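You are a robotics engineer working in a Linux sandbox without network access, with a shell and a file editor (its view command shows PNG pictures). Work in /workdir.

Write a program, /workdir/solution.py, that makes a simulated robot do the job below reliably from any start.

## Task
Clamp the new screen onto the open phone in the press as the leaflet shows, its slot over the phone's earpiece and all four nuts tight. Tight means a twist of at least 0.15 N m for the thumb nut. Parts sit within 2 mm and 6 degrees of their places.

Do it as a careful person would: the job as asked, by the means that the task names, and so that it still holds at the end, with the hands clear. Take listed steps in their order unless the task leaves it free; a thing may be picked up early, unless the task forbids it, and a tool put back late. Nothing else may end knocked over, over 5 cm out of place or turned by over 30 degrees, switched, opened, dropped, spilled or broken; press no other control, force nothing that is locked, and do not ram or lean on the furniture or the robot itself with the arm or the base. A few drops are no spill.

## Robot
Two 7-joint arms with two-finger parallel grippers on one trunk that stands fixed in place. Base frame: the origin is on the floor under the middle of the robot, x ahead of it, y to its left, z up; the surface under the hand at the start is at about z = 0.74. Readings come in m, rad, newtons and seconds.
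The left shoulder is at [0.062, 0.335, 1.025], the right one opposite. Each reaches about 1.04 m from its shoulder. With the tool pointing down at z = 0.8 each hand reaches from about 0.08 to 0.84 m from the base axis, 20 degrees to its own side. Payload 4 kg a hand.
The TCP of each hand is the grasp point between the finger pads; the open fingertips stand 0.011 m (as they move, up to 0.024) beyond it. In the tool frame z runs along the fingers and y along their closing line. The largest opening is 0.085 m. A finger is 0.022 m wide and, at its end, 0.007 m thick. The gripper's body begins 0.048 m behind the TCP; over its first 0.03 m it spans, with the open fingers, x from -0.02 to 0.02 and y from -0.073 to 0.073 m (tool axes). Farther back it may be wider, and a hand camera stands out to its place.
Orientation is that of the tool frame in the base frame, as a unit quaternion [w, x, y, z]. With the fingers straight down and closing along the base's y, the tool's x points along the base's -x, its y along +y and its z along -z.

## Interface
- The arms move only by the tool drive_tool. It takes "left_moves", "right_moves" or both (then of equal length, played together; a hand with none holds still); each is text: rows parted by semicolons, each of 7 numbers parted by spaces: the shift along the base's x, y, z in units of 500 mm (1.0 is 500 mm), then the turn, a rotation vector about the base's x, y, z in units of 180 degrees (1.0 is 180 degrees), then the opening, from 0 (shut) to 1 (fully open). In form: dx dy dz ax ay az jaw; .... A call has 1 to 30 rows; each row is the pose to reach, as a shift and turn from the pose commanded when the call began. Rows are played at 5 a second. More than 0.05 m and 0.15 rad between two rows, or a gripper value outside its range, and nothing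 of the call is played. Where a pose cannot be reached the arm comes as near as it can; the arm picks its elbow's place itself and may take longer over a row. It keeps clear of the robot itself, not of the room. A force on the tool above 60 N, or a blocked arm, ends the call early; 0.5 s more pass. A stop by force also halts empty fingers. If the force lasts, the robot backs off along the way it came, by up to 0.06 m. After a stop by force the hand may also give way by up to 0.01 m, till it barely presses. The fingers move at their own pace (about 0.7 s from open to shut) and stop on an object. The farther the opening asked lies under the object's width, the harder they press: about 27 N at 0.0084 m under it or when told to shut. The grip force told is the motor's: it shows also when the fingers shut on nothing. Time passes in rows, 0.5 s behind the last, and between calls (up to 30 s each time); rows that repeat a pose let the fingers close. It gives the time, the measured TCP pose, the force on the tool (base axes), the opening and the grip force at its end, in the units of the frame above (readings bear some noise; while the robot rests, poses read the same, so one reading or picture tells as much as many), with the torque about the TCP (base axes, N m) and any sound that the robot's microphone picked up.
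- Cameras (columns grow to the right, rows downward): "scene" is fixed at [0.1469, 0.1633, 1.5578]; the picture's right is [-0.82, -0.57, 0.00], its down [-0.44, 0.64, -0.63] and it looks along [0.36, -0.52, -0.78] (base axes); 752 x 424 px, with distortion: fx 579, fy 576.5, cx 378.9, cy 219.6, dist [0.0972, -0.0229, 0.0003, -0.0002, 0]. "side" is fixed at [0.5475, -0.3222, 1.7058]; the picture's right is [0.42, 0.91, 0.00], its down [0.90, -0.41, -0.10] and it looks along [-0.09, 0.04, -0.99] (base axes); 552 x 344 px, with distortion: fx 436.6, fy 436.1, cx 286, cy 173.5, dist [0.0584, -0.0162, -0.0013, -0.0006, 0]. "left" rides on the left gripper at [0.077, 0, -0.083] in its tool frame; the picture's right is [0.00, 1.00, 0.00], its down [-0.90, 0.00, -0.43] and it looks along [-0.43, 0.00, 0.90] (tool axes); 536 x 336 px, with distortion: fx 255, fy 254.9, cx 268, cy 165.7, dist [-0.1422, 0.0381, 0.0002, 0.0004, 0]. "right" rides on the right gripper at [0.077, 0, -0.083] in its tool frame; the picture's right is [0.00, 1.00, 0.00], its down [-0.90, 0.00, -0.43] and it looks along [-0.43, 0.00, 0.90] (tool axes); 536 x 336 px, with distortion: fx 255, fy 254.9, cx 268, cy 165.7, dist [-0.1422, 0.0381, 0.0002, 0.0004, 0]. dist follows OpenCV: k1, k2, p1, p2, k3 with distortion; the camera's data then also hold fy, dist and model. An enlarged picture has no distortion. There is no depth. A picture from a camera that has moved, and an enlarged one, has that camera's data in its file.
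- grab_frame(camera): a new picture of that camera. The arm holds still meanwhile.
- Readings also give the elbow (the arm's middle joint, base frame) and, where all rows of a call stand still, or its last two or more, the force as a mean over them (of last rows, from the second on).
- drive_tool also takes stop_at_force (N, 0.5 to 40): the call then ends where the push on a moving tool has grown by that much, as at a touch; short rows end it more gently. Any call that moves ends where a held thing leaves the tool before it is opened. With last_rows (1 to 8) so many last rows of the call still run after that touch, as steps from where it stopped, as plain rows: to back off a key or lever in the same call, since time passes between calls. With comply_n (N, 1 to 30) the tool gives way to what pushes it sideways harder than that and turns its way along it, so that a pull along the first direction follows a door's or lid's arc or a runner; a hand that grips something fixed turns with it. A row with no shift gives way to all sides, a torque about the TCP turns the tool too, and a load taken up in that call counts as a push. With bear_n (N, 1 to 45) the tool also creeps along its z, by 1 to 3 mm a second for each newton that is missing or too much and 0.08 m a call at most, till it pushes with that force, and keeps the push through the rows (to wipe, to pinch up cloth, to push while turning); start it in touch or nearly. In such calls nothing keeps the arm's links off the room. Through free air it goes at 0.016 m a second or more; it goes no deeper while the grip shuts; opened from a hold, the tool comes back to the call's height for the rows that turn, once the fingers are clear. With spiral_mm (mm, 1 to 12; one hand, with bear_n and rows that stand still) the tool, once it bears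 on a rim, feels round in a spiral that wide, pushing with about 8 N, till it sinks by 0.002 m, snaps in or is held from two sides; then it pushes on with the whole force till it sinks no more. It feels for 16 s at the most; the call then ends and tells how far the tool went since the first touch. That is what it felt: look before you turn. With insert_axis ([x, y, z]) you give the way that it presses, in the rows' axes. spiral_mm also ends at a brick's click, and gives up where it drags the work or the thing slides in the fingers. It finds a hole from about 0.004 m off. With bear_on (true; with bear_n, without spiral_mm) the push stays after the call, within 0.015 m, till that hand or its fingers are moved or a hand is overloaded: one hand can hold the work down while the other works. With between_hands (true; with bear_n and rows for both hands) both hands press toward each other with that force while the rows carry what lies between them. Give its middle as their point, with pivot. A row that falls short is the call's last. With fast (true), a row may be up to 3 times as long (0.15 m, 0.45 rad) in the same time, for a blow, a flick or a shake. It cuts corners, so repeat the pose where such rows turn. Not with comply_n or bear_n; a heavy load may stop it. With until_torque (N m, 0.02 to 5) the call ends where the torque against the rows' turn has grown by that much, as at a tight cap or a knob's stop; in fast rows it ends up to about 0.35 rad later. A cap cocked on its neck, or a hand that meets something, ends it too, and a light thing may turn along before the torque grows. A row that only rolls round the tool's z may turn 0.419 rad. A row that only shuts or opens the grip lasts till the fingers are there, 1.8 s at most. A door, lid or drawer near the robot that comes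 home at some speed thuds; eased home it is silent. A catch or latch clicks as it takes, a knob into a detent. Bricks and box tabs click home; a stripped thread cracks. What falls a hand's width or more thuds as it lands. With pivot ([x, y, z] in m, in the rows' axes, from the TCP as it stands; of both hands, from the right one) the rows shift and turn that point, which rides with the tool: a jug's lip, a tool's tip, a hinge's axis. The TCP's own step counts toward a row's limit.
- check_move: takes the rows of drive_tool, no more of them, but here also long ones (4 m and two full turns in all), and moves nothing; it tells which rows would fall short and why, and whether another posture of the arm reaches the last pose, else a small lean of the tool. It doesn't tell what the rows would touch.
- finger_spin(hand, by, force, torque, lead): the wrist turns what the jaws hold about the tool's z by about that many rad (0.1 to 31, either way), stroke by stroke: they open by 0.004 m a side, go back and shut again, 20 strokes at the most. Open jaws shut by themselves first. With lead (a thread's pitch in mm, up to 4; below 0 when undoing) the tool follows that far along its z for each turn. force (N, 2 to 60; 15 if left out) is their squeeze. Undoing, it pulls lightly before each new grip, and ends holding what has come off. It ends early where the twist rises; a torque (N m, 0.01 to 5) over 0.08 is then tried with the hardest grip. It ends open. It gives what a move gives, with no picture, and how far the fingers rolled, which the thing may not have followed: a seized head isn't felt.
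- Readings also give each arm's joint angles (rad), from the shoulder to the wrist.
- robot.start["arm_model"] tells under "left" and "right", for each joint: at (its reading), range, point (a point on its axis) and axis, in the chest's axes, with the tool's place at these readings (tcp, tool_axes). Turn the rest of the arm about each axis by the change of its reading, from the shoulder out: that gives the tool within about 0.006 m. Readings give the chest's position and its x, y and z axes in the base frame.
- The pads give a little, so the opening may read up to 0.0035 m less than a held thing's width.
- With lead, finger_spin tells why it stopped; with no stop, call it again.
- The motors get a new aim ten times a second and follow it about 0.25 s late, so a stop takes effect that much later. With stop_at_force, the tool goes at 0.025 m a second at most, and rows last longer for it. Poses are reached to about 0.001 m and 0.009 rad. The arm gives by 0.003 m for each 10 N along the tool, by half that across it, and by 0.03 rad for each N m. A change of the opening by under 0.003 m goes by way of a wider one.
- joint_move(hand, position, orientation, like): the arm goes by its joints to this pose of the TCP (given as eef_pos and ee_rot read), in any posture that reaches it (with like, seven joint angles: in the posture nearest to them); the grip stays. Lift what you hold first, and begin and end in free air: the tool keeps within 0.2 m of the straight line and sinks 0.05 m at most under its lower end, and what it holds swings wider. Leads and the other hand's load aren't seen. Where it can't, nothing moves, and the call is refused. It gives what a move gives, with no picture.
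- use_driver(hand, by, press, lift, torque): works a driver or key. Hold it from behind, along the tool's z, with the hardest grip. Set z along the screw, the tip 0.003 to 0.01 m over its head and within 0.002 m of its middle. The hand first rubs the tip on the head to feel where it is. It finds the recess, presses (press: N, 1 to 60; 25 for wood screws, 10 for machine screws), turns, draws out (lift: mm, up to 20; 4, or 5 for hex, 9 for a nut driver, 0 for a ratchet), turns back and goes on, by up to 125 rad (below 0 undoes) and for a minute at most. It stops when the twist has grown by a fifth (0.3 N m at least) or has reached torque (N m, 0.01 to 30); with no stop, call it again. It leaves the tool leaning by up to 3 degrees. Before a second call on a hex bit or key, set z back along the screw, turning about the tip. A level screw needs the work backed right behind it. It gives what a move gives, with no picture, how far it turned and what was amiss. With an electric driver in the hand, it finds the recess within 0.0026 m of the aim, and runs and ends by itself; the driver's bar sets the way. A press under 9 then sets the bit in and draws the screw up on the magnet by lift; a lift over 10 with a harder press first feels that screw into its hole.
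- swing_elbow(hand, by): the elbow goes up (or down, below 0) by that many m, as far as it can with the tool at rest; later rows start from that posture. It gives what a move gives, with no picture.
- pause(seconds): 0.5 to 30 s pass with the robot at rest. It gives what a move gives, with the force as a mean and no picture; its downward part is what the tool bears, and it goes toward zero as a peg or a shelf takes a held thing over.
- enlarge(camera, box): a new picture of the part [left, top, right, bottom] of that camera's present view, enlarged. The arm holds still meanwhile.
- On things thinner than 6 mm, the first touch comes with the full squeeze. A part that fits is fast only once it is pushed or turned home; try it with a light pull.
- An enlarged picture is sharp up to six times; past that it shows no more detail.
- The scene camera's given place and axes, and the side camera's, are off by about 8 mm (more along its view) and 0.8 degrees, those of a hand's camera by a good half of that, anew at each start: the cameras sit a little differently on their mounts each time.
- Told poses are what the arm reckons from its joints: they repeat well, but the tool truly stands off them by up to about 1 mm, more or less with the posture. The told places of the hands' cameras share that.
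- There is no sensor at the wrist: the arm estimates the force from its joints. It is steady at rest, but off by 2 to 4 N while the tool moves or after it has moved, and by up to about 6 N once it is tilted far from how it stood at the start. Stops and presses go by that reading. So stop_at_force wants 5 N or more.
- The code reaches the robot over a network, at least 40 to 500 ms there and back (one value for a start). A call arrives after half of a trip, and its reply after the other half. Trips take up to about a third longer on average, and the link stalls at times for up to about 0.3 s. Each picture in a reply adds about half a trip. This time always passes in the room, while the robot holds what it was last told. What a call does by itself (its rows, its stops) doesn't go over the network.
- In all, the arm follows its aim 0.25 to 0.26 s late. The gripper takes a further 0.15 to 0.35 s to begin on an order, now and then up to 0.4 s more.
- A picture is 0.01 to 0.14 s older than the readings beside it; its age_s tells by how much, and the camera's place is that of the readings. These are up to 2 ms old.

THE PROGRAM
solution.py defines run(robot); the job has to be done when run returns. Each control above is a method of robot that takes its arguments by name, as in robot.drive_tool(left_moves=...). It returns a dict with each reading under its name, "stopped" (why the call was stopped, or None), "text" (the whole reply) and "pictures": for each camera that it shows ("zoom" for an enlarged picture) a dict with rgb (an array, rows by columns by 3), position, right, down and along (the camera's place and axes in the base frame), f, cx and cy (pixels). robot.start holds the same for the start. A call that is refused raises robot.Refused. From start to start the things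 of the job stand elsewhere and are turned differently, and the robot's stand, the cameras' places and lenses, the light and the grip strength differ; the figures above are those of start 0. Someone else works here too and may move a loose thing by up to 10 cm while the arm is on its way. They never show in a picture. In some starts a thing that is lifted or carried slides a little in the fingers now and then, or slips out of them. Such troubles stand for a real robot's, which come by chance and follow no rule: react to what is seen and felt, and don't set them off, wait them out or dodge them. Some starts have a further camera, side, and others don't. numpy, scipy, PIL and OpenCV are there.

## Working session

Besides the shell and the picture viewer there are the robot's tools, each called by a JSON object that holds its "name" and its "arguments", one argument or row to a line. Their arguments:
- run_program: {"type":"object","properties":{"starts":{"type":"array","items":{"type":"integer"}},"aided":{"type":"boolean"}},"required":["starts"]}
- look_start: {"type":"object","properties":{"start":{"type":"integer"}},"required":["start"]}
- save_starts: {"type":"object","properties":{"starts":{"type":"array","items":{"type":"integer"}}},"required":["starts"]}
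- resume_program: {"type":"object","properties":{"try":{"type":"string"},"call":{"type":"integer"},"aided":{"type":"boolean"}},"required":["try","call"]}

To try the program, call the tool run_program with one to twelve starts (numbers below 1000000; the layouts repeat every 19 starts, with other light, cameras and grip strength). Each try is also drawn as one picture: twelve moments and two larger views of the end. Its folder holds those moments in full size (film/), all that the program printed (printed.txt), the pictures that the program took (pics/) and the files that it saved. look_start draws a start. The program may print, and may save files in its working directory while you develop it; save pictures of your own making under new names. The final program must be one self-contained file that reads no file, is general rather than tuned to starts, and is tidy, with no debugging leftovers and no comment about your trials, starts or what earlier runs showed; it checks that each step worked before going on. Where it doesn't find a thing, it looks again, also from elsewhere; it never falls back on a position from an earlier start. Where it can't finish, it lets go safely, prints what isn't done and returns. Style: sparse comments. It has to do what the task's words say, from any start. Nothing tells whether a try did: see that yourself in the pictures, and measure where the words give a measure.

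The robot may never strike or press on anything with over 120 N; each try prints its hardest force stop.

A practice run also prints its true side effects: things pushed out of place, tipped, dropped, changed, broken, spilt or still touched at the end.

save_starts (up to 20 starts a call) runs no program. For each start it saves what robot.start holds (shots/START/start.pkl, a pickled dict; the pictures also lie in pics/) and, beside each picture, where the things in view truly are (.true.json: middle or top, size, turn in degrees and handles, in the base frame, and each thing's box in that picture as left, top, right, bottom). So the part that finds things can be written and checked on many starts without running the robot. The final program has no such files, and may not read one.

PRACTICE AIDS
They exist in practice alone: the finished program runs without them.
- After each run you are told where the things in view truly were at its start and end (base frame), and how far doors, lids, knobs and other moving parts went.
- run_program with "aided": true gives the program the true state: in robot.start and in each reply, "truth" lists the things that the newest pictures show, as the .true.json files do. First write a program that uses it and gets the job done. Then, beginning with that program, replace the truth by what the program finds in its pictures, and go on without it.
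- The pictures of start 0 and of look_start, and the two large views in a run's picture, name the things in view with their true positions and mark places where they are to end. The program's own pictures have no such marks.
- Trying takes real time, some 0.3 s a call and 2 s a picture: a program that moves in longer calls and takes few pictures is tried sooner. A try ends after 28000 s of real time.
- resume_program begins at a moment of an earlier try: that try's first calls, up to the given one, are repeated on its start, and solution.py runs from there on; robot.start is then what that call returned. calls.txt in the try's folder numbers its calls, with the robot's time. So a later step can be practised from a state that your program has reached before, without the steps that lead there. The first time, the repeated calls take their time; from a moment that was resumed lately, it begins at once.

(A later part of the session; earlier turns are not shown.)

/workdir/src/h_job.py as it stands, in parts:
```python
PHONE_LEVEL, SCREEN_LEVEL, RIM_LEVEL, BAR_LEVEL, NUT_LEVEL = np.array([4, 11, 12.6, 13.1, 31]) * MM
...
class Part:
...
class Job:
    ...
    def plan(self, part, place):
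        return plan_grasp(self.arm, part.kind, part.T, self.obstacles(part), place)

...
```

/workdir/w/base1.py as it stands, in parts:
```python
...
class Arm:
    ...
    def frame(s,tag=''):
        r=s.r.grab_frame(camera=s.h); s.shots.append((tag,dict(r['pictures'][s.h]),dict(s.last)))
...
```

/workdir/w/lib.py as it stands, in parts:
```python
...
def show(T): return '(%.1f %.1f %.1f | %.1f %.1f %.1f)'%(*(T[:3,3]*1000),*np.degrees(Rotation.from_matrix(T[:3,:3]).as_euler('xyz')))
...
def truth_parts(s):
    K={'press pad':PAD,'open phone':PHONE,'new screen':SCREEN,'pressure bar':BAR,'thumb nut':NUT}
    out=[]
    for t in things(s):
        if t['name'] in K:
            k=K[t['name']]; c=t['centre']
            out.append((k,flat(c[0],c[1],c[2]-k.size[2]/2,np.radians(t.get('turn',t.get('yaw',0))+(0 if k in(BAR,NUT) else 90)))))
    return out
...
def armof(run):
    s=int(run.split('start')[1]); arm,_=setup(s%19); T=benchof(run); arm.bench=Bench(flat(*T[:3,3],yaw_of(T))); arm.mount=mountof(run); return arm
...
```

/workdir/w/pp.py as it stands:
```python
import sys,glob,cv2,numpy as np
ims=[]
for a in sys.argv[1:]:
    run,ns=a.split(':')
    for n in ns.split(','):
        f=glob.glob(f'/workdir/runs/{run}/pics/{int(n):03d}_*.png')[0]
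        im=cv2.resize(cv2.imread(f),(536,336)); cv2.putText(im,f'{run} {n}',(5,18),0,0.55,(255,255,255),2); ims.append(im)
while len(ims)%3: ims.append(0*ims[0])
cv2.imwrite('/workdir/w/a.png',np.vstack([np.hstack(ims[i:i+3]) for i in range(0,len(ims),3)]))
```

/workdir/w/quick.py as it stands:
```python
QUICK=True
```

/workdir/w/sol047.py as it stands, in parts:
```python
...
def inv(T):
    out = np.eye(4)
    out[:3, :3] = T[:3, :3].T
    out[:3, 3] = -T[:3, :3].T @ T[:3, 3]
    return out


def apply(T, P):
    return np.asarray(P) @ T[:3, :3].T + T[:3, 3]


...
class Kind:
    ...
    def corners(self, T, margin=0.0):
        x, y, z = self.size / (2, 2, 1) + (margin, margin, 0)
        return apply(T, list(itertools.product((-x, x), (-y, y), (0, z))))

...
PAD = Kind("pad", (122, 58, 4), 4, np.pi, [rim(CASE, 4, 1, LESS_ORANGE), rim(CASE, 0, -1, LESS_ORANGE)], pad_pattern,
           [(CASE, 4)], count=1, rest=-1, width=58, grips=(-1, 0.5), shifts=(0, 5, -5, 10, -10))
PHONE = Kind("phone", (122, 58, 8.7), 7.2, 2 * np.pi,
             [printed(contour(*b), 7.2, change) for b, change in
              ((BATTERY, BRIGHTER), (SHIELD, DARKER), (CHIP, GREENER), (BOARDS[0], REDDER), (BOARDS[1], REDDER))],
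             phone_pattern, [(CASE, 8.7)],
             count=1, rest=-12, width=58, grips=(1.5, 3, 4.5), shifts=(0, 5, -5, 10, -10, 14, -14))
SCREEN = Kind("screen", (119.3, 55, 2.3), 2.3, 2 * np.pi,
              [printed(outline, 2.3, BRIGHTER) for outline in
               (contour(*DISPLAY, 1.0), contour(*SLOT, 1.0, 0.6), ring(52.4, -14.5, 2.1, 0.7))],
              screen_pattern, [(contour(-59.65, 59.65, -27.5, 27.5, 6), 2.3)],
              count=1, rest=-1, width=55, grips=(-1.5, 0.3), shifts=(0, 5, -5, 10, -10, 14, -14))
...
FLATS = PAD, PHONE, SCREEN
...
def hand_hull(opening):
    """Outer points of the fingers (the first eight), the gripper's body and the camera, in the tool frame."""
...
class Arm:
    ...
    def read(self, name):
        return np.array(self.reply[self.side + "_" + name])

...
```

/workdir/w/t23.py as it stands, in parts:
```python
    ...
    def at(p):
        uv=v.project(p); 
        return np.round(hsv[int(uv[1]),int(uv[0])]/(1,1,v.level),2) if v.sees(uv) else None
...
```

```bash
cd /workdir; ls runs/047_start151/pics | grep png | tr '\n' ' ' | sed 's/.png//g'; echo;  ls runs/047_start157/pics | grep png | tr '\n' ' ' | sed 's/.png//g'; echo; ls runs/047_start159/pics | grep png | tr '\n' ' ' | sed 's/.png//g'; echo; ls runs/047_start161/pics | grep png | tr '\n' ' ' | sed 's/.png//g'; echo;  ls runs/047_start154/pics | grep png | tr '\n' ' ' | sed 's/.png//g'
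```

```text
000_left 000_right 000_scene 000_side 007_zoom 009_zoom 013_zoom 015_zoom 018_zoom 030_right 033_right 037_right 041_zoom 046_zoom 048_zoom 051_zoom 055_zoom 061_zoom 065_right 069_zoom 073_zoom 076_zoom 078_zoom 083_zoom 089_zoom 093_right 096_zoom 101_zoom 103_zoom 105_zoom 110_zoom 117_zoom 126_zoom 135_right 138_zoom 143_zoom 145_zoom 148_zoom 152_zoom 158_zoom 167_right 170_zoom 177_zoom 179_zoom 181_zoom 188_zoom 194_zoom 203_right 206_right 209_zoom 214_zoom 216_zoom 218_zoom 222_zoom 226_zoom 232_zoom 285_right 288_zoom 293_zoom 295_zoom 297_zoom 301_zoom 306_zoom 355_right 358_zoom 362_zoom 364_zoom 366_zoom 370_zoom 374_zoom 378_zoom 383_zoom 433_right 436_zoom 440_zoom 442_zoom 444_zoom 451_zoom 456_zoom 
000_left 000_right 000_scene 000_side 005_zoom 008_zoom 011_zoom 013_zoom 016_zoom 028_right 031_right 035_right 039_zoom 045_zoom 048_zoom 050_zoom 061_zoom 067_zoom 072_right 075_zoom 080_zoom 083_zoom 085_zoom 096_zoom 102_zoom 105_right 109_zoom 117_zoom 119_zoom 121_zoom 127_zoom 132_zoom 141_right 145_zoom 149_zoom 152_zoom 154_zoom 163_zoom 168_zoom 177_right 181_zoom 185_zoom 187_zoom 189_zoom 194_zoom 199_zoom 208_right 212_zoom 216_zoom 218_zoom 220_zoom 225_zoom 230_zoom 235_zoom 284_right 287_zoom 292_zoom 294_zoom 296_zoom 300_zoom 304_zoom 309_zoom 358_right 361_zoom 367_zoom 369_zoom 373_zoom 377_zoom 381_zoom 386_zoom 435_right 438_zoom 442_zoom 451_right 454_zoom 464_zoom 466_zoom 468_zoom 472_zoom 476_zoom 481_zoom 
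000_left 000_right 000_scene 000_side 007_zoom 010_zoom 013_zoom 015_zoom 018_zoom 030_right 033_right 037_right 041_zoom 046_zoom 049_zoom 051_zoom 056_zoom 060_zoom 066_zoom 070_right 074_zoom 079_zoom 081_zoom 083_zoom 088_zoom 094_zoom 097_right 101_zoom 106_zoom 108_zoom 110_zoom 117_zoom 127_zoom 136_right 140_zoom 144_zoom 146_zoom 149_zoom 153_zoom 159_zoom 168_right 171_zoom 177_zoom 179_zoom 182_zoom 187_zoom 193_zoom 202_right 205_zoom 209_zoom 212_zoom 214_zoom 218_zoom 223_zoom 274_right 277_zoom 282_zoom 284_zoom 286_zoom 290_zoom 294_zoom 299_zoom 350_right 353_zoom 357_zoom 359_zoom 361_zoom 366_zoom 370_zoom 375_zoom 423_right 426_zoom 430_zoom 439_right 442_zoom 448_zoom 451_zoom 453_zoom 457_zoom 462_zoom 
000_left 000_right 000_scene 000_side 005_zoom 007_zoom 010_zoom 012_zoom 015_zoom 027_right 030_right 034_right 038_zoom 043_zoom 045_zoom 050_zoom 054_zoom 056_zoom 060_right 064_right 068_zoom 072_zoom 075_zoom 077_zoom 081_zoom 087_zoom 091_right 094_zoom 100_zoom 102_zoom 106_zoom 110_zoom 116_zoom 119_right 123_zoom 127_zoom 129_zoom 131_zoom 138_zoom 145_zoom 154_right 157_zoom 162_zoom 164_zoom 166_zoom 175_zoom 180_zoom 189_right 193_zoom 200_zoom 202_zoom 205_zoom 209_zoom 214_zoom 223_right 226_zoom 231_zoom 233_zoom 235_zoom 239_zoom 244_zoom 294_right 297_zoom 303_zoom 305_zoom 307_zoom 316_zoom 323_zoom 328_zoom 379_right 382_zoom 386_zoom 388_zoom 390_zoom 394_zoom 399_zoom 451_right 454_zoom 459_zoom 461_zoom 463_zoom 467_zoom 472_zoom 
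000_left 000_right 000_scene 000_side 004_zoom 007_zoom 010_zoom 012_zoom 015_zoom 027_right 030_right 034_right 038_zoom 043_zoom 046_zoom 048_zoom 053_zoom 060_zoom 066_zoom 070_right 074_zoom 080_right 084_right 088_zoom 092_zoom 095_zoom 104_right 108_zoom 113_zoom 115_zoom 118_zoom 122_zoom 128_zoom 132_right 135_zoom 139_zoom 142_zoom 144_zoom 148_zoom 155_zoom 164_right 167_zoom 173_zoom 175_zoom 178_zoom 182_zoom 187_zoom 197_right 200_zoom 205_zoom 207_zoom 210_zoom 215_zoom 220_zoom 229_right 232_zoom 237_zoom 239_zoom 241_zoom 245_zoom 249_zoom 255_zoom 305_right 308_zoom 312_zoom 315_zoom 317_zoom 321_zoom 325_zoom 330_zoom 383_right 386_zoom 390_zoom 392_zoom 395_zoom 400_zoom 406_zoom 454_right 457_zoom 461_zoom 463_zoom 465_zoom 469_zoom 473_zoom 478_zoom 
```

```bash
cd /workdir; python3 w/pp.py 047_start154:70,74,80,88,92,95 047_start157:438,442,451 047_start159:426,430,439; cp w/a.png w/a1.png; python3 w/pp.py 047_start161:60,64,307,316,323,328 047_start151:203,206,364,366,370,374; cp w/a.png w/a2.png;  ls runs/047_start156/pics | grep png | head -24| tr '\n' ' '
```

```text
000_left.png 000_right.png 000_scene.png 000_side.png 007_zoom.png 010_zoom.png 013_zoom.png 015_zoom.png 018_zoom.png 030_right.png 033_right.png 037_right.png 041_zoom.png 047_zoom.png 049_zoom.png 052_zoom.png 058_zoom.png 062_zoom.png 068_zoom.png 074_zoom.png 078_right.png 081_zoom.png 087_zoom.png 090_zoom.png 
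```

View /workdir/w/a1.png

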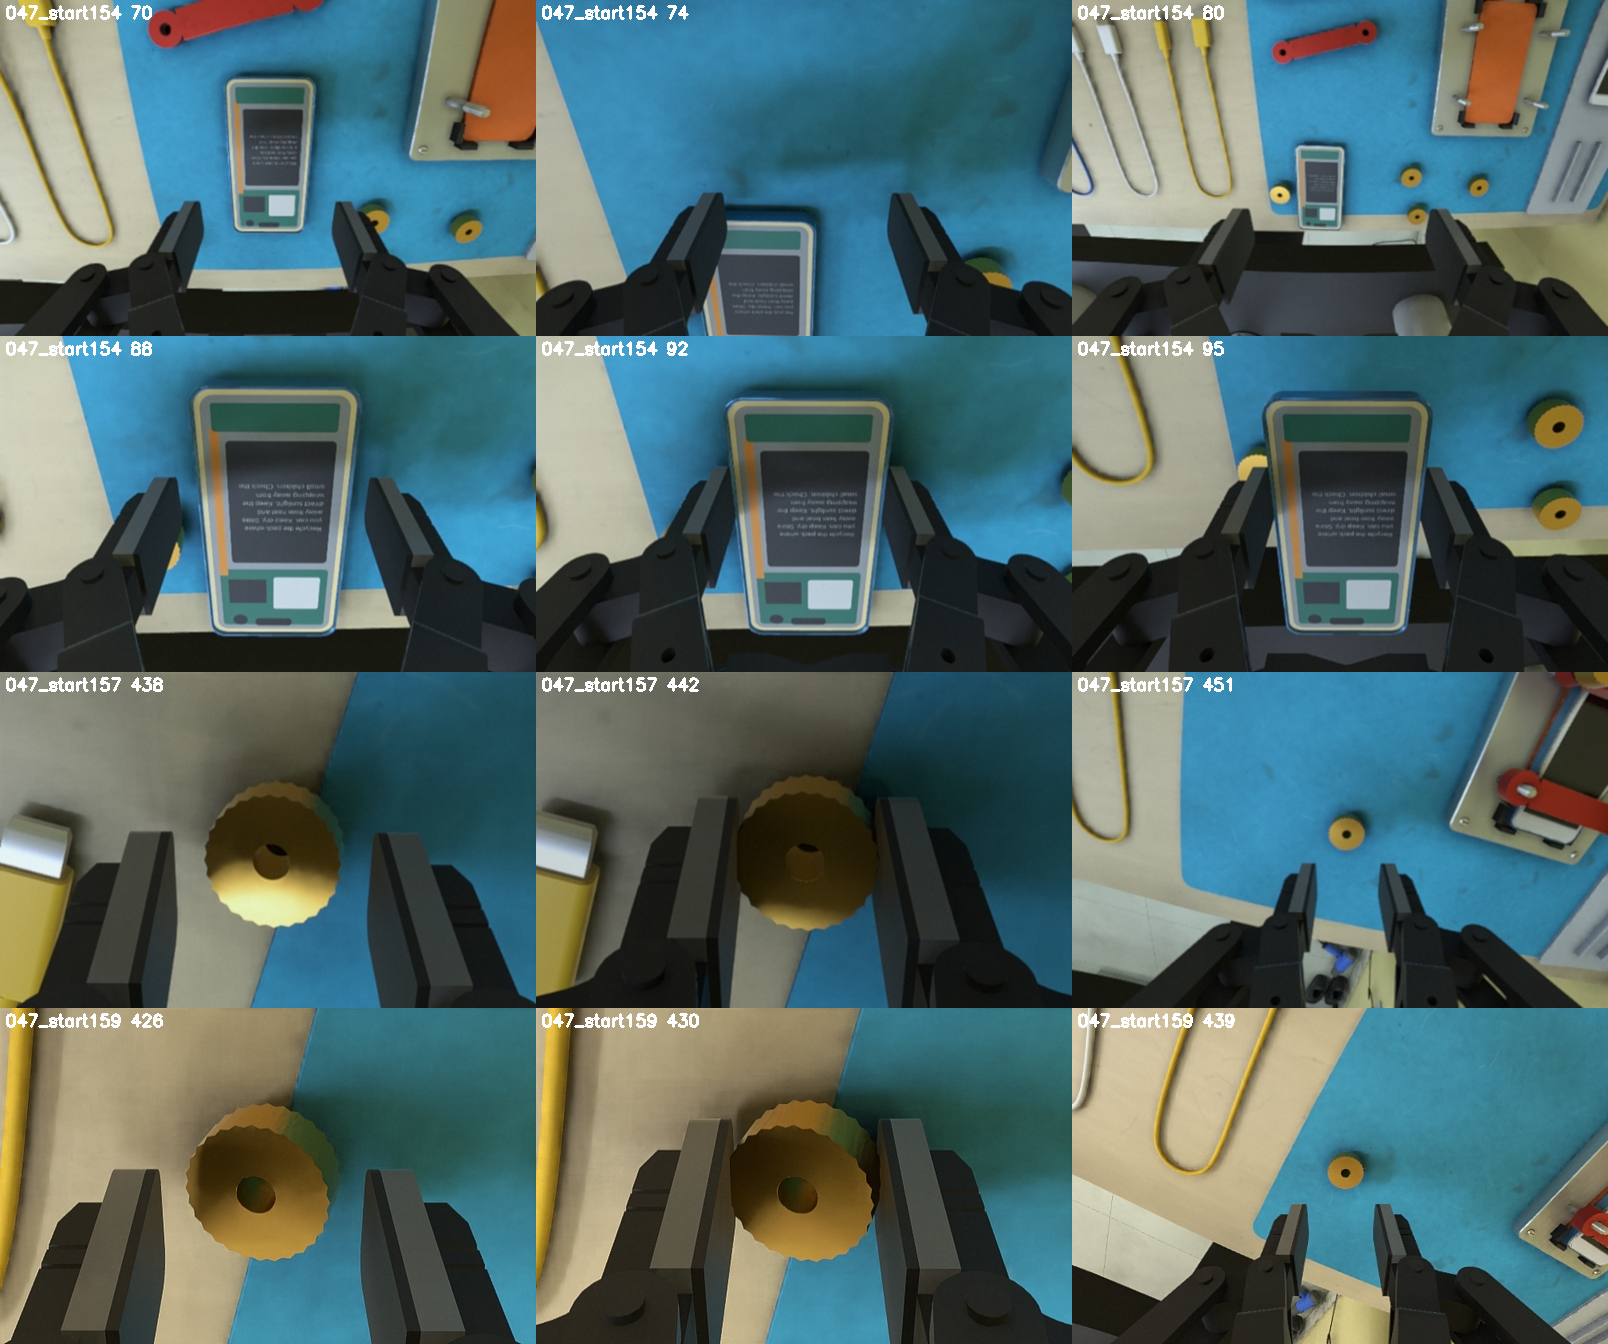

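View /workdir/w/a2.png

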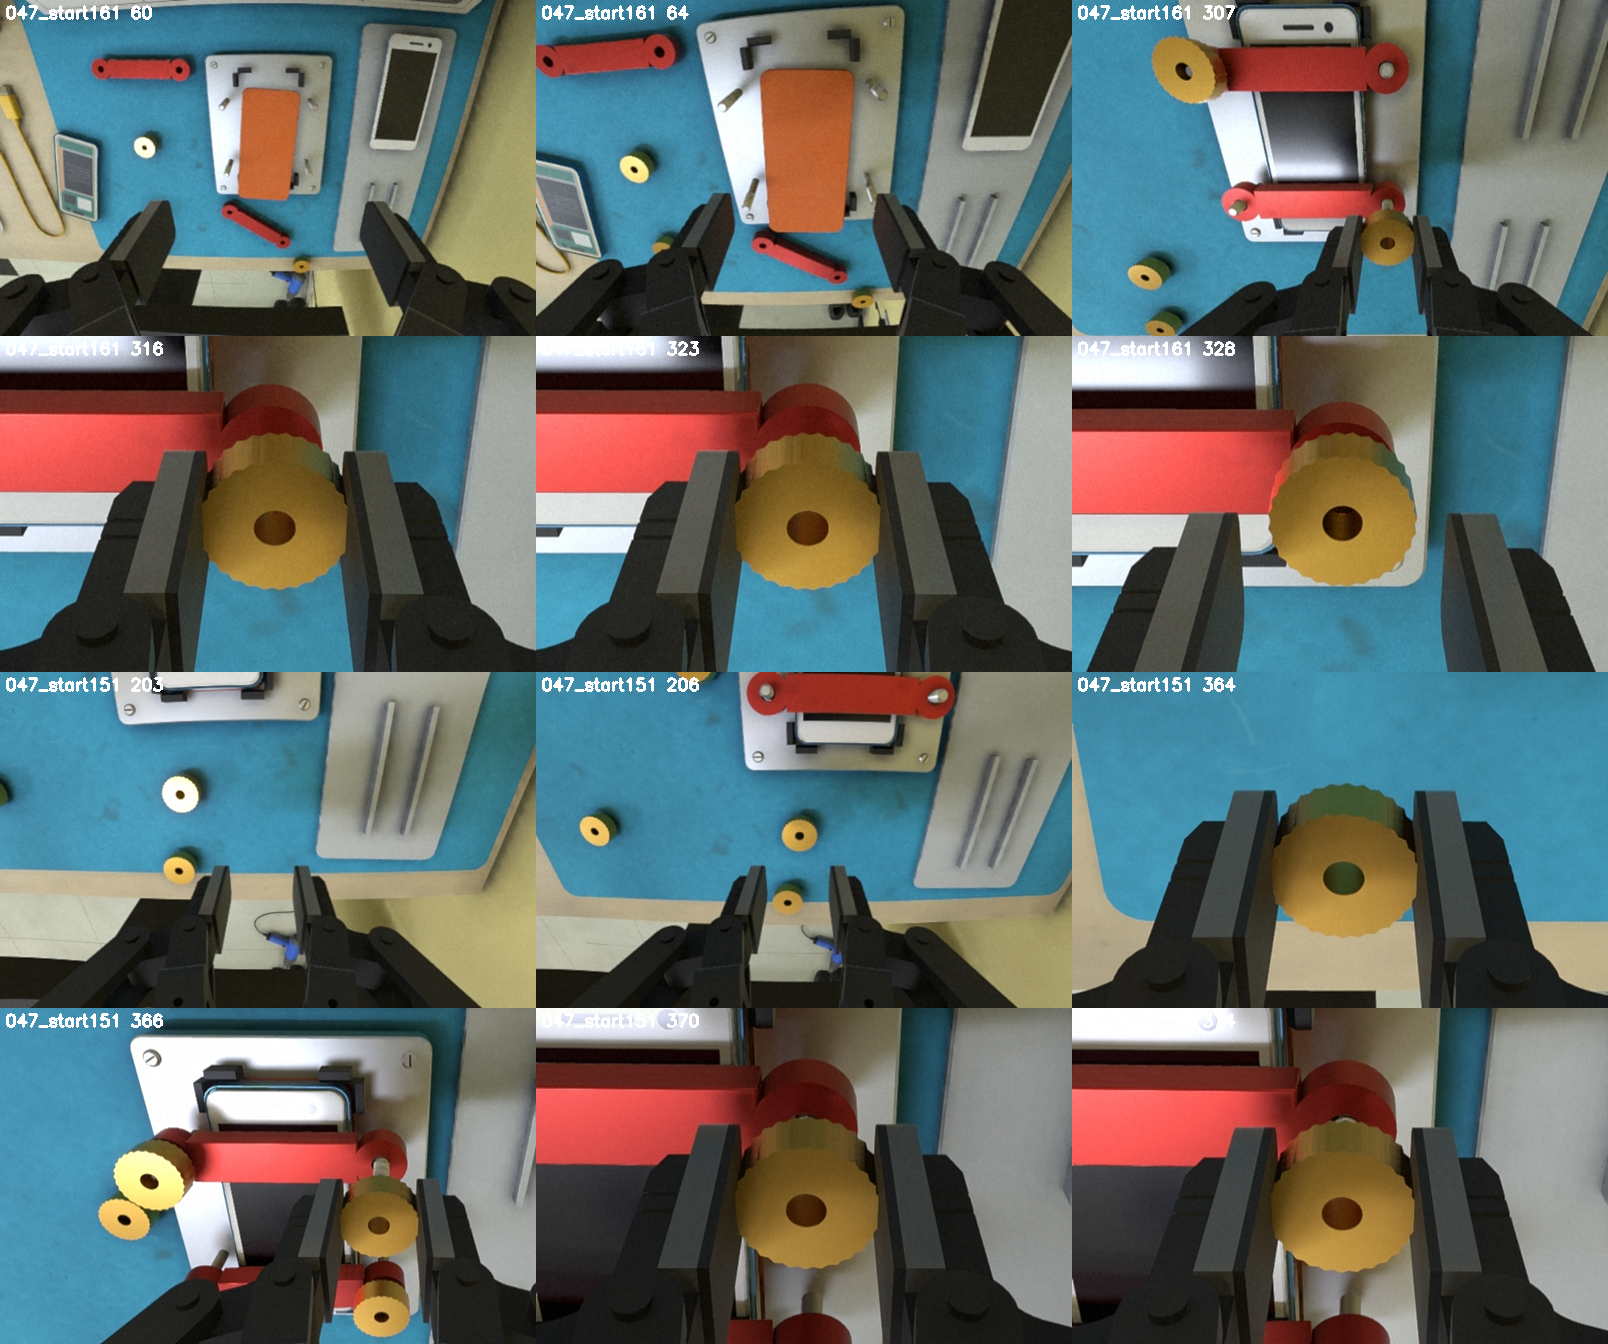

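```bash
cd /workdir; python3 w/pp.py 047_start161:45,50,54,56,68,87 047_start156:49,52,58,62,68,74; ls -d runs/*/log.txt | tail -3; grep -h "spin.*torque" $(ls runs/03*/log.txt runs/02*/log.txt 2>/dev/null) | tail -14 | cut -c1-260
```

```text
runs/044_start149/log.txt
runs/045_start143/log.txt
runs/046_start132/log.txt
[608]  spin 2.5 {'torque': 0.22} None 2.496 0.0289
[614]  spin 2.5 {'torque': 0.22} None 2.496 0.0288
[621]  spin 2.5 {'torque': 0.22} the twist at the wrist rose to the torque asked for 0.908 0.0284
[627]  spin 2.5 {'torque': 0.22} the twist at the wrist rose to the torque asked for 0.192 0.0289
[633]  spin 2.5 {'torque': 0.22} the twist at the wrist rose to the torque asked for 0.035 0.0288
[639]  spin 2.5 {'torque': 0.22} the twist at the wrist rose to the torque asked for 0.017 0.0288
[646]  spin 2.5 {'torque': 0.22} None 2.496 0.0293
[654]  spin 2.5 {'torque': 0.22} the twist at the wrist rose to the torque asked for 1.187 0.029
[660]  spin 2.5 {'torque': 0.22} the twist at the wrist rose to the torque asked for 1.047 0.029
[667]  spin 2.5 {'torque': 0.22} None 2.496 0.0286
[673]  spin 2.5 {'torque': 0.22} the twist at the wrist rose to the torque asked for 1.204 0.029
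[679]  spin 2.5 {'torque': 0.22} the twist at the wrist rose to the torque asked for 1.03 0.0287
[685]  spin 2.5 {'torque': 0.22} the twist at the wrist rose to the torque asked for 0.017 0.0288
[691]  spin 2.5 {'torque': 0.22} the twist at the wrist rose to the torque asked for 0.035 0.0284
```

View /workdir/w/a.png

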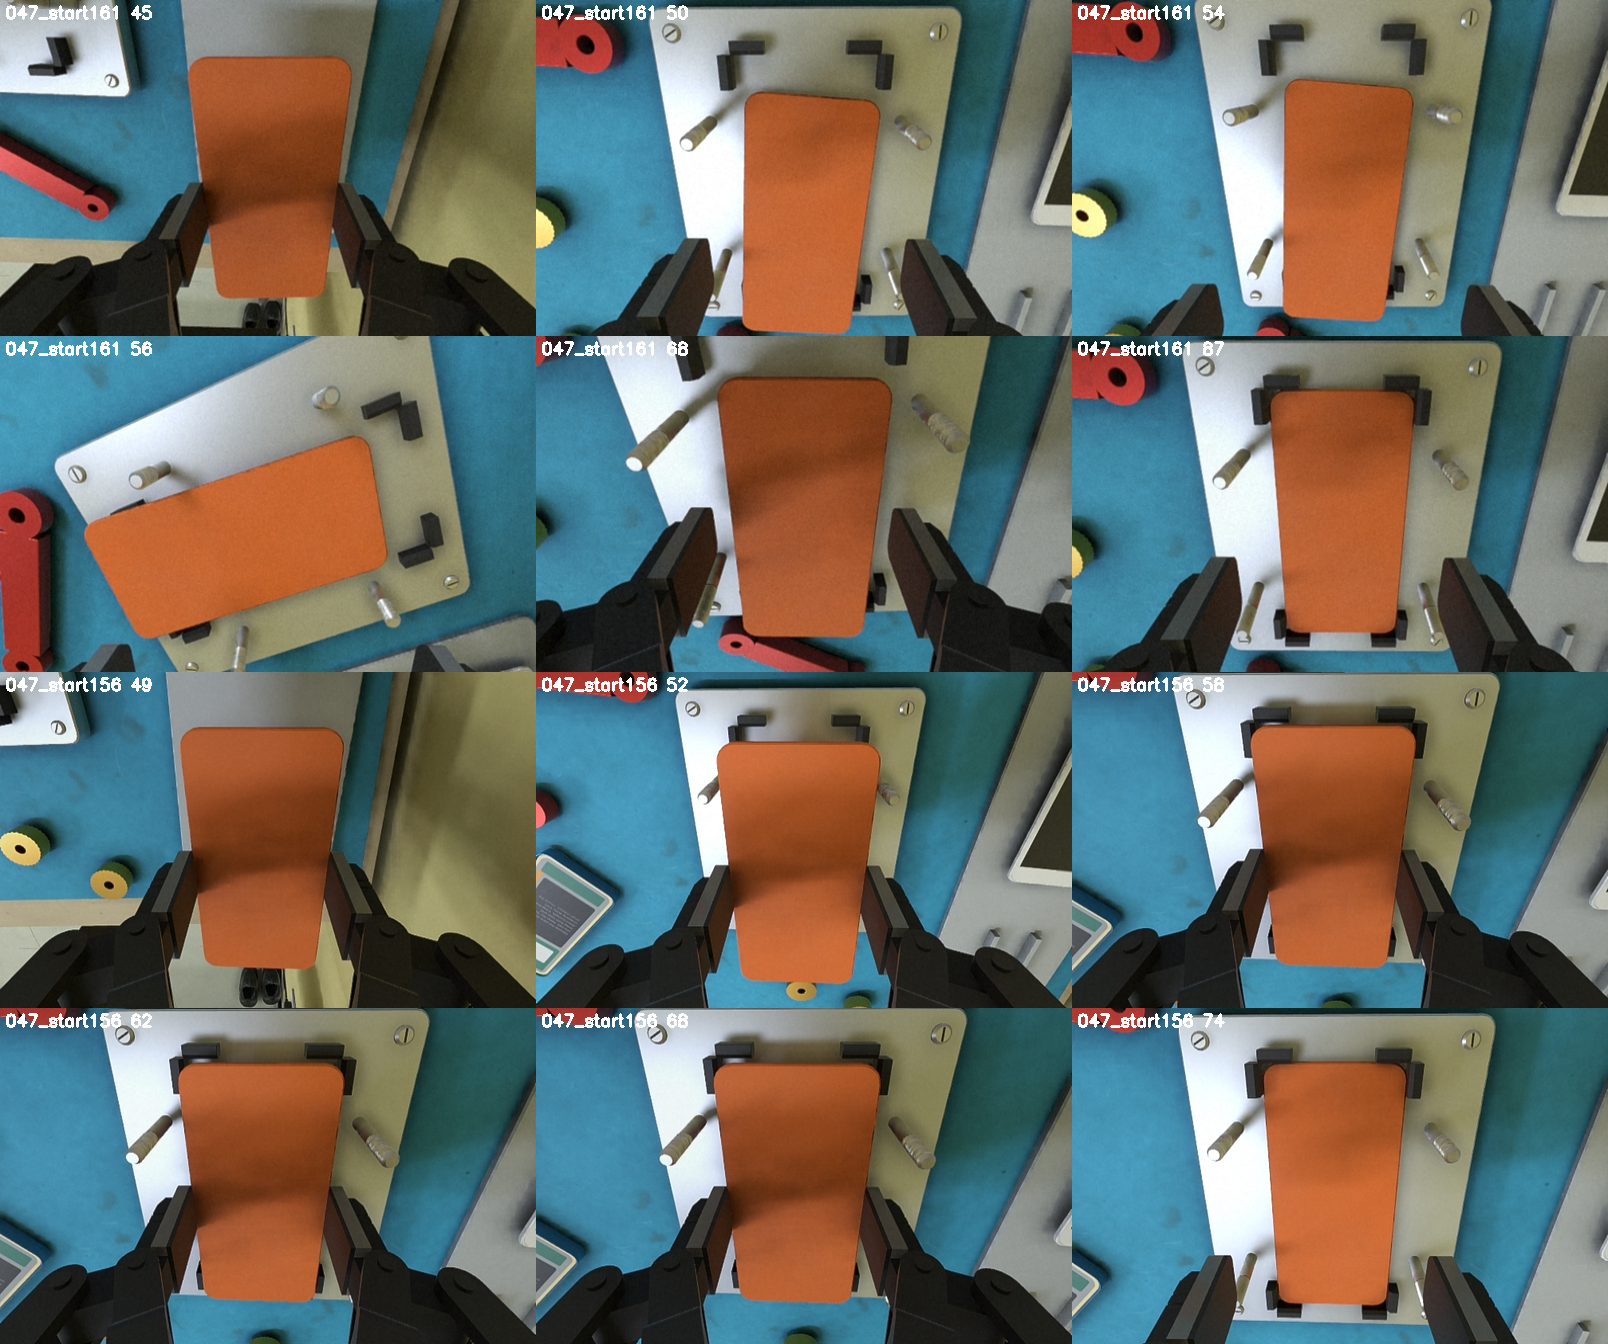

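```bash
cd /workdir; cat build.sh; cat w/resume.py; cat w/x9.py; cat w/cap.py; cat w/cases.py 2>/dev/null | head -30; cat w/x4.py | head -60; sh build.sh w/quick.py w/resume.py w/x4.py w/x9.py w/cap.py
```

```text
cd /workdir; cat src/[a-z]_*.py w/dev.py "$@" > solution.py; python3 -c "import ast;ast.parse(open('solution.py').read())"; wc -l solution.py

def resume_job(robot, run, side='right'):
    import re
    s=int(run.split('start')[1]); st=_pickle.load(open('/workdir/shots/%d/start.pkl'%(s if s<38 else s%19),'rb'))
    now=dict(robot.start); robot=_Spy(robot); robot.start={**st,**{k:v for k,v in now.items() if k!='pictures'}}
    arm=Arm(robot,side); first=_Spy(robot.r); first.start=st; arm.camera=Arm(first,side).camera
    line=[l for l in open('/workdir/runs/%s/log.txt'%run) if ' mount ' in l][0]; Ts=[]
    for m in re.finditer(r'\(([-\d. ]+)\|([-\d. ]+)\)',line):
        T=np.eye(4); T[:3,3]=np.array(m[1].split(),float)/1000; T[:3,:3]=Rotation.from_euler('xyz',np.array(m[2].split(),float),degrees=True).as_matrix(); Ts.append(T)
    arm.bench=Bench(flat(*Ts[0][:3,3],yaw_of(Ts[0]))); arm.mount=Ts[1]
    return Job(arm,arm.bench)

CASES={'032_start126':(190,3),'032_start134':(202,4),'032_start124':(343,4),'032_start127':(39,0),'032_start133':(37,0),'032_start130':(158,2),'032_start129':(60,1),'032_start132':(141,2)}
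exec(open('/workdir/w/cases.py').read())
def run(robot):
    def t(run,n): return float(open('/workdir/runs/%s/calls.txt'%run).read().split('\n')[n-1].split()[1])
    name=min(CASES,key=lambda r:abs(t(r,CASES[r][0])-robot.start['t'])); k=CASES[name][1]; name=name.rstrip('abcdefg'); print(name,k)
    job=resume_job(robot,name,'left' if int(name.split('start')[1])%19==8 else 'right'); arm=job.arm; b=job.bench
    studs=fill(job,max(0,k-5)); job.fitted=job.fitted[:k]
    kind=(PAD,PHONE,SCREEN,BAR,BAR,NUT,NUT,NUT,NUT)[k]
    job.homes={kd:flat(*p) for kd,p in zip(FLATS,_pickle.load(open('/workdir/w/homes.pkl','rb'))[int(name.split('start')[1])%19])}
    at=arm.tool; job.rise(0.07)
    for x,y in GAZES[1:3]:
        gaze(arm,b.at(x,y,0)[:3,3],0.29,yaw_of(b.frame)+np.pi); job.notice(arm.look())
    job.loose=[p for p in job.loose if p.kind is not kind or kind.count>1 and p.distance(b.frame)>0.13]
    f=job.fetch; ghost=Part(kind,b.at(-0.1,0.1,0.02)); job.loose.append(ghost); arm.travel(raised(at,0.03))
    def once(part,place):
        job.fetch=f; job.forget(ghost); job.held=part; arm.reply['right_grasp_force']=arm.reply['left_grasp_force']=0; return False
    job.fetch=once
    try:
        if k==0: job.install(PAD,b.at(0,0,0),GUIDE_TOP)
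        elif k==1: job.install(PHONE,b.at(0,0,PHONE_LEVEL),GUIDE_TOP)
        elif k==2: job.lay_screen(job.fitted[1])
        elif k<5:
            for x in (STUD_X,-STUD_X)[k-3:]: job.install(BAR,b.at(x,0,BAR_LEVEL,np.pi/2),STUD_TOP,BAR_LEVEL)
        else: job.fasten(studs[k-5],0.025)
        print('DONE')
    except Trouble as t:
        print('TROUBLE',t)
    job.leave()

_ga=_Spy.__getattr__
def _capped(s,name):
    if _n[0]>CAP: raise RuntimeError('cap')
    return _ga(s,name)
_Spy.__getattr__=_capped
CAP=110
CASES['044_start143']=(109,2)
def truth(arm,name):
    r=arm.robot.grab_frame(camera='right'); T=r.get('truth'); T=T['things'] if isinstance(T,dict) else T
    return [(np.round(apply(inv(arm.bench.frame),t['centre'])*1000,1).tolist(),t['yaw']) for t in T if t['name'] in name]
def fill(job,nuts):
    b=job.bench; arm=job.arm
    job.fitted=[Part(PAD,b.at(0,0,0)),Part(PHONE,b.at(0,0,PHONE_LEVEL)),Part(SCREEN,b.at(0,0,SCREEN_LEVEL))]+[Part(BAR,b.at(x,0,BAR_LEVEL,np.pi/2)) for x in (STUD_X,-STUD_X)]
    x,y=max(itertools.product((STUD_X,-STUD_X),(STUD_Y,-STUD_Y)),key=lambda stud: arm.stretch(b.at(*stud,0)@DOWN))
    studs=[(x,y),(-x,-y),(x,-y),(-x,y)]
    job.fitted+=[Part(NUT,b.at(*s,0.0252)) for s in studs[:nuts]]
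    return studs
1865 solution.py
```

{"name": "resume_program", "arguments": {
  "try": "044_start143",
  "call": 109
}}

```text
start 143: the program crashed; ended at 595 s after 111 calls; force stops 0; side effects: none; picture: runs/048_start143/film.png
truly, at the start (base frame, m): press pad middle [0.451, -0.471, 0.755], turned -84.0 degrees; open phone middle [0.479, -0.048, 0.746], turned 96.0 degrees; new screen middle [0.603, -0.461, 0.754], turned -88.0 degrees; pressure bar middle [0.587, -0.077, 0.748], turned -80.0 degrees; pressure bar middle [0.638, -0.189, 0.748], turned -91.0 degrees; thumb nut middle [0.529, -0.19, 0.749], turned -164.0 degrees; thumb nut middle [0.439, -0.356, 0.749], turned -10.0 degrees; thumb nut middle [0.413, -0.227, 0.749], turned -118.0 degrees; thumb nut middle [0.581, -0.168, 0.749], turned -13.0 degrees; yellow usb plug middle [0.607, 0.003, 0.744], turned -90.0 degrees; yellow patch lead middle [0.488, 0.025, 0.742]; yellow barrel plug middle [0.608, 0.047, 0.745], turned -90.0 degrees; white usb plug middle [0.607, 0.111, 0.744], turned -90.0 degrees; white patch lead middle [0.489, 0.133, 0.742]; leaflet middle [0.789, -0.285, 0.875], turned -90.0 degrees; long parts mat middle [0.527, -0.466, 0.747], turned -86.0 degrees
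truly, at the end (base frame, m): press pad middle [0.57, -0.305, 0.756], turned -90.0 degrees; open phone middle [0.57, -0.305, 0.762], turned -90.0 degrees; new screen middle [0.626, -0.389, 0.75], turned -90.0 degrees; pressure bar middle [0.587, -0.077, 0.748], turned -80.0 degrees; pressure bar middle [0.638, -0.189, 0.748], turned -91.0 degrees; thumb nut middle [0.53, -0.192, 0.749], turned -163.0 degrees; thumb nut middle [0.439, -0.356, 0.749], turned -10.0 degrees; thumb nut middle [0.413, -0.227, 0.749], turned -118.0 degrees; thumb nut middle [0.582, -0.167, 0.749], turned -12.0 degrees; long parts mat middle [0.527, -0.471, 0.747], turned -88.0 degrees; yellow patch lead middle [0.488, 0.025, 0.742]; yellow usb plug middle [0.607, 0.003, 0.744], turned -90.0 degrees; yellow barrel plug middle [0.608, 0.047, 0.745], turned -90.0 degrees; leaflet middle [0.789, -0.285, 0.875], turned -90.0 degrees; blue patch lead middle [0.488, 0.241, 0.743]; white patch lead middle [0.489, 0.133, 0.742]
044_start143 2
Traceback (most recent call last):
  File "solution.py", line 1851, in run
    elif k==2: job.lay_screen(job.fitted[1])
               ~~~~~~~~~~~~~~^^^^^^^^^^^^^^^
  File "solution.py", line 1667, in lay_screen
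    screen = self.install(SCREEN, place, RIM_LEVEL + 0.0025, RIM_LEVEL)
  File "solution.py", line 1593, in install
    self.search([kind], last)
    ~~~~~~~~~~~^^^^^^^^^^^^^^
  File "solution.py", line 1291, in search
    self.notice(self.arm.look(), strays=missing if turn or near is not None else ())
                ~~~~~~~~~~~~~^^
  File "solution.py", line 858, in look
    picture = self.robot.grab_frame(camera=self.side)["pictures"][self.side]
              ^^^^^^^^^^^^^^^^^^^^^
  File "solution.py", line 1862, in _capped
    if _n[0]>CAP: raise RuntimeError('cap')
                  ^^^^^^^^^^^^^^^^^^^^^^^^^
RuntimeError: cap
```

```bash
cd /workdir; cp w/sol047.py solution.py; grep -v "notice \(bar\|nut\)" runs/048_start143/log.txt | cut -c1-230 | head -90
```

```text
[4]   notice screen 0 [0.41]
[6]   notice screen 0 []
[7] install screen 245.0
[9]  seated 0.4333 (1.2 -1.1 7.2 | 0.1 0.7 -0.1)
[12]  seated 0.4333 (-0.3 0.0 6.6 | -0.0 0.9 -0.2)
[14]  seated 0.2778 (-0.6 -2.0 -1.6 | 0.0 1.3 0.7)
[14] install screen 254.4
[16]   notice screen 1 [0.88, 0.51, 0.35, 0.34, 0.34, 0.29] (29.8 -75.5 -8.8 | 13.8 2.5 -3.2)
[18]   notice screen 1 [0.91, 0.65] (30.4 -73.9 -4.1 | 15.7 1.2 -3.0)
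[18]  grasp None None None
[18]  push 15.9111 (72.0 -82.5 20.1 | 180.0 0.0 -3.3) [ 0.02496609 -0.00130164  0.        ] True
[28]  shoved None (97.4 -83.6 20.9 | -180.0 -0.2 -3.2) [-3.1  1.1  3. ]
[30] install screen 292.9
[34]   notice screen 1 [0.77, 0.6, 0.55, 0.5, 0.3, 0.3] (54.0 -76.3 -12.3 | 4.4 2.6 -1.7)
[37]   notice screen 1 [0.79, 0.65] (53.5 -76.3 -6.2 | 11.5 0.9 -1.7)
[37]  grasp 11.8582 (37.0 2.6 14.6 | 171.1 -3.0 0.5) 0.063
[40]  low look 1.0 (54.1 -75.9 -4.1 | 15.2 0.2 -1.7) 
[43]  closed 0.0472 2.2 (-39.2 1.1 18.2 | -168.9 -0.2 -0.1)
[43]  lost
[45] install screen 325.0
[49]   notice screen 1 [0.83, 0.56, 0.52, 0.48, 0.29, 0.29] (53.8 -78.1 -10.7 | 8.0 2.5 -1.8)
[52]   notice screen 1 [0.93, 0.69] (53.9 -77.9 -5.6 | 13.7 0.8 -1.6)
[52]  grasp 11.8591 (37.0 2.9 13.9 | 169.8 -3.0 0.5) 0.063
[55]  low look 1.0 (54.5 -77.8 -4.1 | 15.4 0.2 -1.7) 
[58]  closed 0.0475 2.4 (-39.4 0.6 17.8 | -169.0 -0.4 -0.1)
[58]  lost
[60] install screen 358.4
[64]   notice screen 1 [0.85, 0.56, 0.53, 0.47, 0.3, 0.26] (54.4 -80.7 -11.0 | 7.9 2.5 -1.8)
[67]   notice screen 1 [0.93, 0.72] (54.9 -80.2 -6.0 | 13.4 0.6 -1.7)
[67]  grasp 11.8598 (37.0 2.8 14.2 | 170.3 -3.0 0.5) 0.063
[67]  push 18.7432 (80.8 -62.2 25.8 | 180.0 0.0 -1.8) [-0.0007397  -0.02498905  0.        ] True
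[74]  shoved None (80.4 -87.3 25.1 | -179.9 -0.1 -1.8) [-2.   1.4 -0.8]
[76] install screen 394.1
[80]   notice screen 1 [0.89, 0.83, 0.52, 0.36, 0.35, 0.3] (54.8 -84.4 -10.2 | 7.2 1.6 -0.1)
[82]   notice screen 1 [0.92, 0.9, 0.51, 0.49, 0.37, 0.29] (55.8 -84.8 -7.8 | 13.1 1.0 -0.4)
[84]   notice screen 1 [0.82, 0.31, 0.24, 0.24, 0.23, 0.22] (56.1 -85.4 -6.7 | 14.6 -0.1 -0.3)
[86]   notice screen 1 [0.6, 0.29, 0.12, 0.11, 0.03, 0.02] (56.8 -85.6 -6.2 | 14.3 -0.2 -0.1)
[88]   notice screen 1 [0.13, 0.12, 0.09]
[90]   notice screen 1 [0.6, 0.52, 0.52, 0.52, 0.52, 0.33] (57.2 -84.7 -1.0 | 0.0 0.0 0.1)
[92]   notice screen 1 []
[94]   notice screen 1 [0.17, 0.14, 0.13, 0.13, 0.11]
[96]   notice screen 1 [0.61, 0.6, 0.6, 0.28, 0.28, 0.2] (56.6 -86.8 -4.6 | 4.4 -1.0 1.0)
[98]   notice screen 1 [0.57, 0.48, 0.46, 0.42, 0.21, 0.19] (56.8 -87.2 -4.9 | 4.8 -0.6 0.5)
[100]   notice screen 1 [0.93, 0.91, 0.53, 0.46, 0.28, 0.24] (55.8 -84.3 -6.5 | 13.2 0.4 -0.4)
[102]   notice screen 1 [0.88, 0.61, 0.6, 0.36, 0.25, 0.25] (56.3 -84.5 -5.6 | 14.3 -0.3 -0.2)
[104]   notice screen 1 [0.6, 0.26, 0.21, 0.2, 0.18, 0.15] (56.2 -84.3 -5.4 | 15.1 -0.5 0.1)
[106]   notice screen 1 [0.57, 0.14] (56.5 -84.6 -5.0 | 15.0 -0.4 0.2)
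[108]   notice screen 1 [0.6, 0.16, 0.12] (56.8 -84.1 -4.5 | 14.5 -0.5 -0.1)
[110]   notice screen 1 [0.6, 0.09, 0.01] (56.4 -84.1 -4.8 | 14.6 -0.5 -0.2)
```

```bash
cd /workdir; cat w/t23.py | head -30; cat > w/t31.py <<'E'
__name__='x'; exec(open('/workdir/w/t23.py').read())
FIT=lambda b:[Part(PAD,b.at(0,0,0)),Part(PHONE,b.at(0,0,PHONE_LEVEL))]
arm=armof('044_start143'); b=arm.bench; job=Job(arm,b); job.fitted=FIT(b)
job.homes={k:T for k,T in truth_parts(143%19) if k in FLATS}
print({k.name:show(inv(b.frame)@T) for k,T in job.homes.items()})
def P(x,y,z,r,p,w):
    T=np.eye(4); T[:3,3]=np.array([x,y,z])/1000; T[:3,:3]=Rotation.from_euler('xyz',(r,p,w),degrees=True).as_matrix(); return b.frame@T
for T in (P(54.1,-75.9,-4.1,15.2,0.2,-1.7),P(53.5,-76.3,-6.2,11.5,0.9,-1.7),P(56,-84.5,-5.6,14.3,-0.3,-0.2)):
    p=Part(SCREEN,T); g=job.plan(p,b.at(0,0,SCREEN_LEVEL))
    print(g and (round(g.cost,1),show(g.tool),show(inv(g.tool)),g.opening,show(inv(b.frame)@T@g.tool)))
    if g: print(np.round(apply(inv(b.frame)@T@g.tool,hand_hull(0.055)[:4])*1000,1)); print(np.round(apply(inv(b.frame),SCREEN.corners(T))*1000,1))
E
python3 w/t31.py; ls runs/048_start143/pics | grep png | head -30 | tr '\n' ' '; python3 w/pp.py 048_start143:18,37,40,52,55,82
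```

```text
exec(open('/workdir/w/lib.py').read())
arm,_=setup(140%19); b=arm.bench; print(show(b.frame))
def vw(run,n,arm,opening=0.085):
    f=glob.glob(f'/workdir/runs/{run}/pics/{n:03d}_*.png')[0]; d=json.load(open(f[:-4]+'.json')); d['rgb']=cv2.imread(f)[:,:,::-1]
    tool=View(d).told@inv(arm.camera); return View(d,tool,opening,arm.mount)
nut=flat(0.515,0.005,0.7415)
if __name__=='__main__':
  for n in (30,33,36,39,42,45,48,51,54,57,60,63,66,68,71,232,531,582):
    v=vw('044_start140',n,arm,0.085 if n<200 else 0.03)
    ch=Map(v,b.frame@pose((NUT.rest+NUT.face)*UP),(-0.3,-0.25),(0.14,0.41),1.5*MM)
    out=[]
    for sc,T in match(ch,NUT,8):
        p=apply(inv(b.frame),T[:3,3])
        if p[1]>0.23:
            s,T2=recognise(v,NUT,T,b.frame[2,3],[],False); ag=fit(NUT,[v],T,(4,4,4,2,2,4))[1]
            out.append('(%d %d) m%.2f r%.2f a%.2f l%.2f'%(p[0]*1e3,p[1]*1e3,sc,s,ag,likeness(v,NUT,T2)))
    hsv=cv2.cvtColor(v.rgb.astype(np.float32)/255,cv2.COLOR_RGB2HSV)
    def at(p):
        uv=v.project(p); 
        return np.round(hsv[int(uv[1]),int(uv[0])]/(1,1,v.level),2) if v.sees(uv) else None
    print(n,out,'nut',at(apply(nut,(0.008,0,0.013))),'table',at(apply(nut,(0,0.025,0))),'plug',at(np.array((0.657,0.053,0.748))))
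(620.5 -254.7 754.0 | 0.0 0.0 0.0)
{'pad': '(-118.9 -165.7 -1.0 | 0.0 0.0 6.0)', 'phone': '(-90.9 257.3 -12.3 | 0.0 0.0 -174.0)', 'screen': '(33.1 -155.7 -1.1 | 0.0 0.0 2.0)'}
(np.float64(12.2), '(38.0 2.9 13.1 | 169.4 0.0 -0.0)', '(-38.0 0.5 13.5 | -169.4 0.0 -0.0)', np.float64(0.063), '(92.1 -77.6 9.2 | -175.4 0.2 -1.7)')
[[ 104.1  -41.    -7.9]
 [ 102.  -111.7  -13.6]
 [  82.2  -40.3   -7.9]
 [  80.  -111.1  -13.5]]
[[  -6.3 -100.7  -11.1]
 [  -6.3 -101.3   -8.9]
 [  -4.7  -47.6    3.3]
 [  -4.7  -48.2    5.5]
 [ 112.9 -104.2  -11.5]
 [ 112.9 -104.8   -9.3]
 [ 114.5  -51.1    2.9]
 [ 114.5  -51.7    5.1]]
(np.float64(12.5), '(37.0 2.1 15.6 | 173.1 -3.0 0.4)', '(-37.7 0.2 13.8 | -173.1 -3.0 -0.0)', np.float64(0.063), '(90.6 -78.5 8.9 | -175.4 -2.1 -1.9)')
[[ 103.5  -41.9   -7.8]
 [ 101.3 -112.6  -13.4]
 [  81.5  -41.1   -8.6]
 [  79.3 -111.9  -14.2]]
[[  -7.  -101.5  -10.7]
 [  -7.  -101.9   -8.5]
 [  -5.2  -47.6    0.2]
 [  -5.2  -48.1    2.5]
 [ 112.2 -105.   -12.6]
 [ 112.3 -105.5  -10.4]
 [ 114.   -51.1   -1.7]
 [ 114.   -51.6    0.6]]
(np.float64(12.5), '(37.0 2.8 14.2 | 170.3 -3.0 0.5)', '(-37.7 0.4 12.5 | -170.3 -3.0 -0.0)', np.float64(0.063), '(92.9 -85.4 9.0 | -175.4 -3.3 -0.4)')
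[[ 105.1  -48.5   -7.4]
 [ 104.9 -119.3  -13.1]
 [  83.2  -48.3   -8.7]
 [  82.9 -119.1  -14.4]]
[[  -3.7 -110.9  -12.7]
 [  -3.7 -111.5  -10.5]
 [  -3.6  -57.6    0.9]
 [  -3.6  -58.2    3.1]
 [ 115.6 -111.4  -12.1]
 [ 115.6 -111.9   -9.9]
 [ 115.7  -58.1    1.5]
 [ 115.7  -58.6    3.7]]
142_right.png 144_right.png 148_zoom.png 151_zoom.png 153_zoom.png 156_right.png 158_right.png 176_right.png 180_right.png 183_zoom.png 193_right.png 197_right.png 200_zoom.png 210_right.png 213_right.png 227_right.png 230_right.png 232_right.png 235_right.png 237_right.png 239_right.png 242_right.png 244_right.png 246_right.png 249_right.png 251_right.png 253_right.png 256_right.png 258_right.png 260_right.png Traceback (most recent call last):
  File "/workdir/w/pp.py", line 6, in <module>
    f=glob.glob(f'/workdir/runs/{run}/pics/{int(n):03d}_*.png')[0]
      ~~~~~~~~~~~~~~~~~~~~~~~~~~~~~~~~~~~~~~~~~~~~~~~~~~~~~~~~~^^^
IndexError: list index out of range
```

View /workdir/w/a.png

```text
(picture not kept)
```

```bash
cd /workdir; python3 w/pp.py 048_start143:158,180,183,197,200,230
```

```text
(no output)
```

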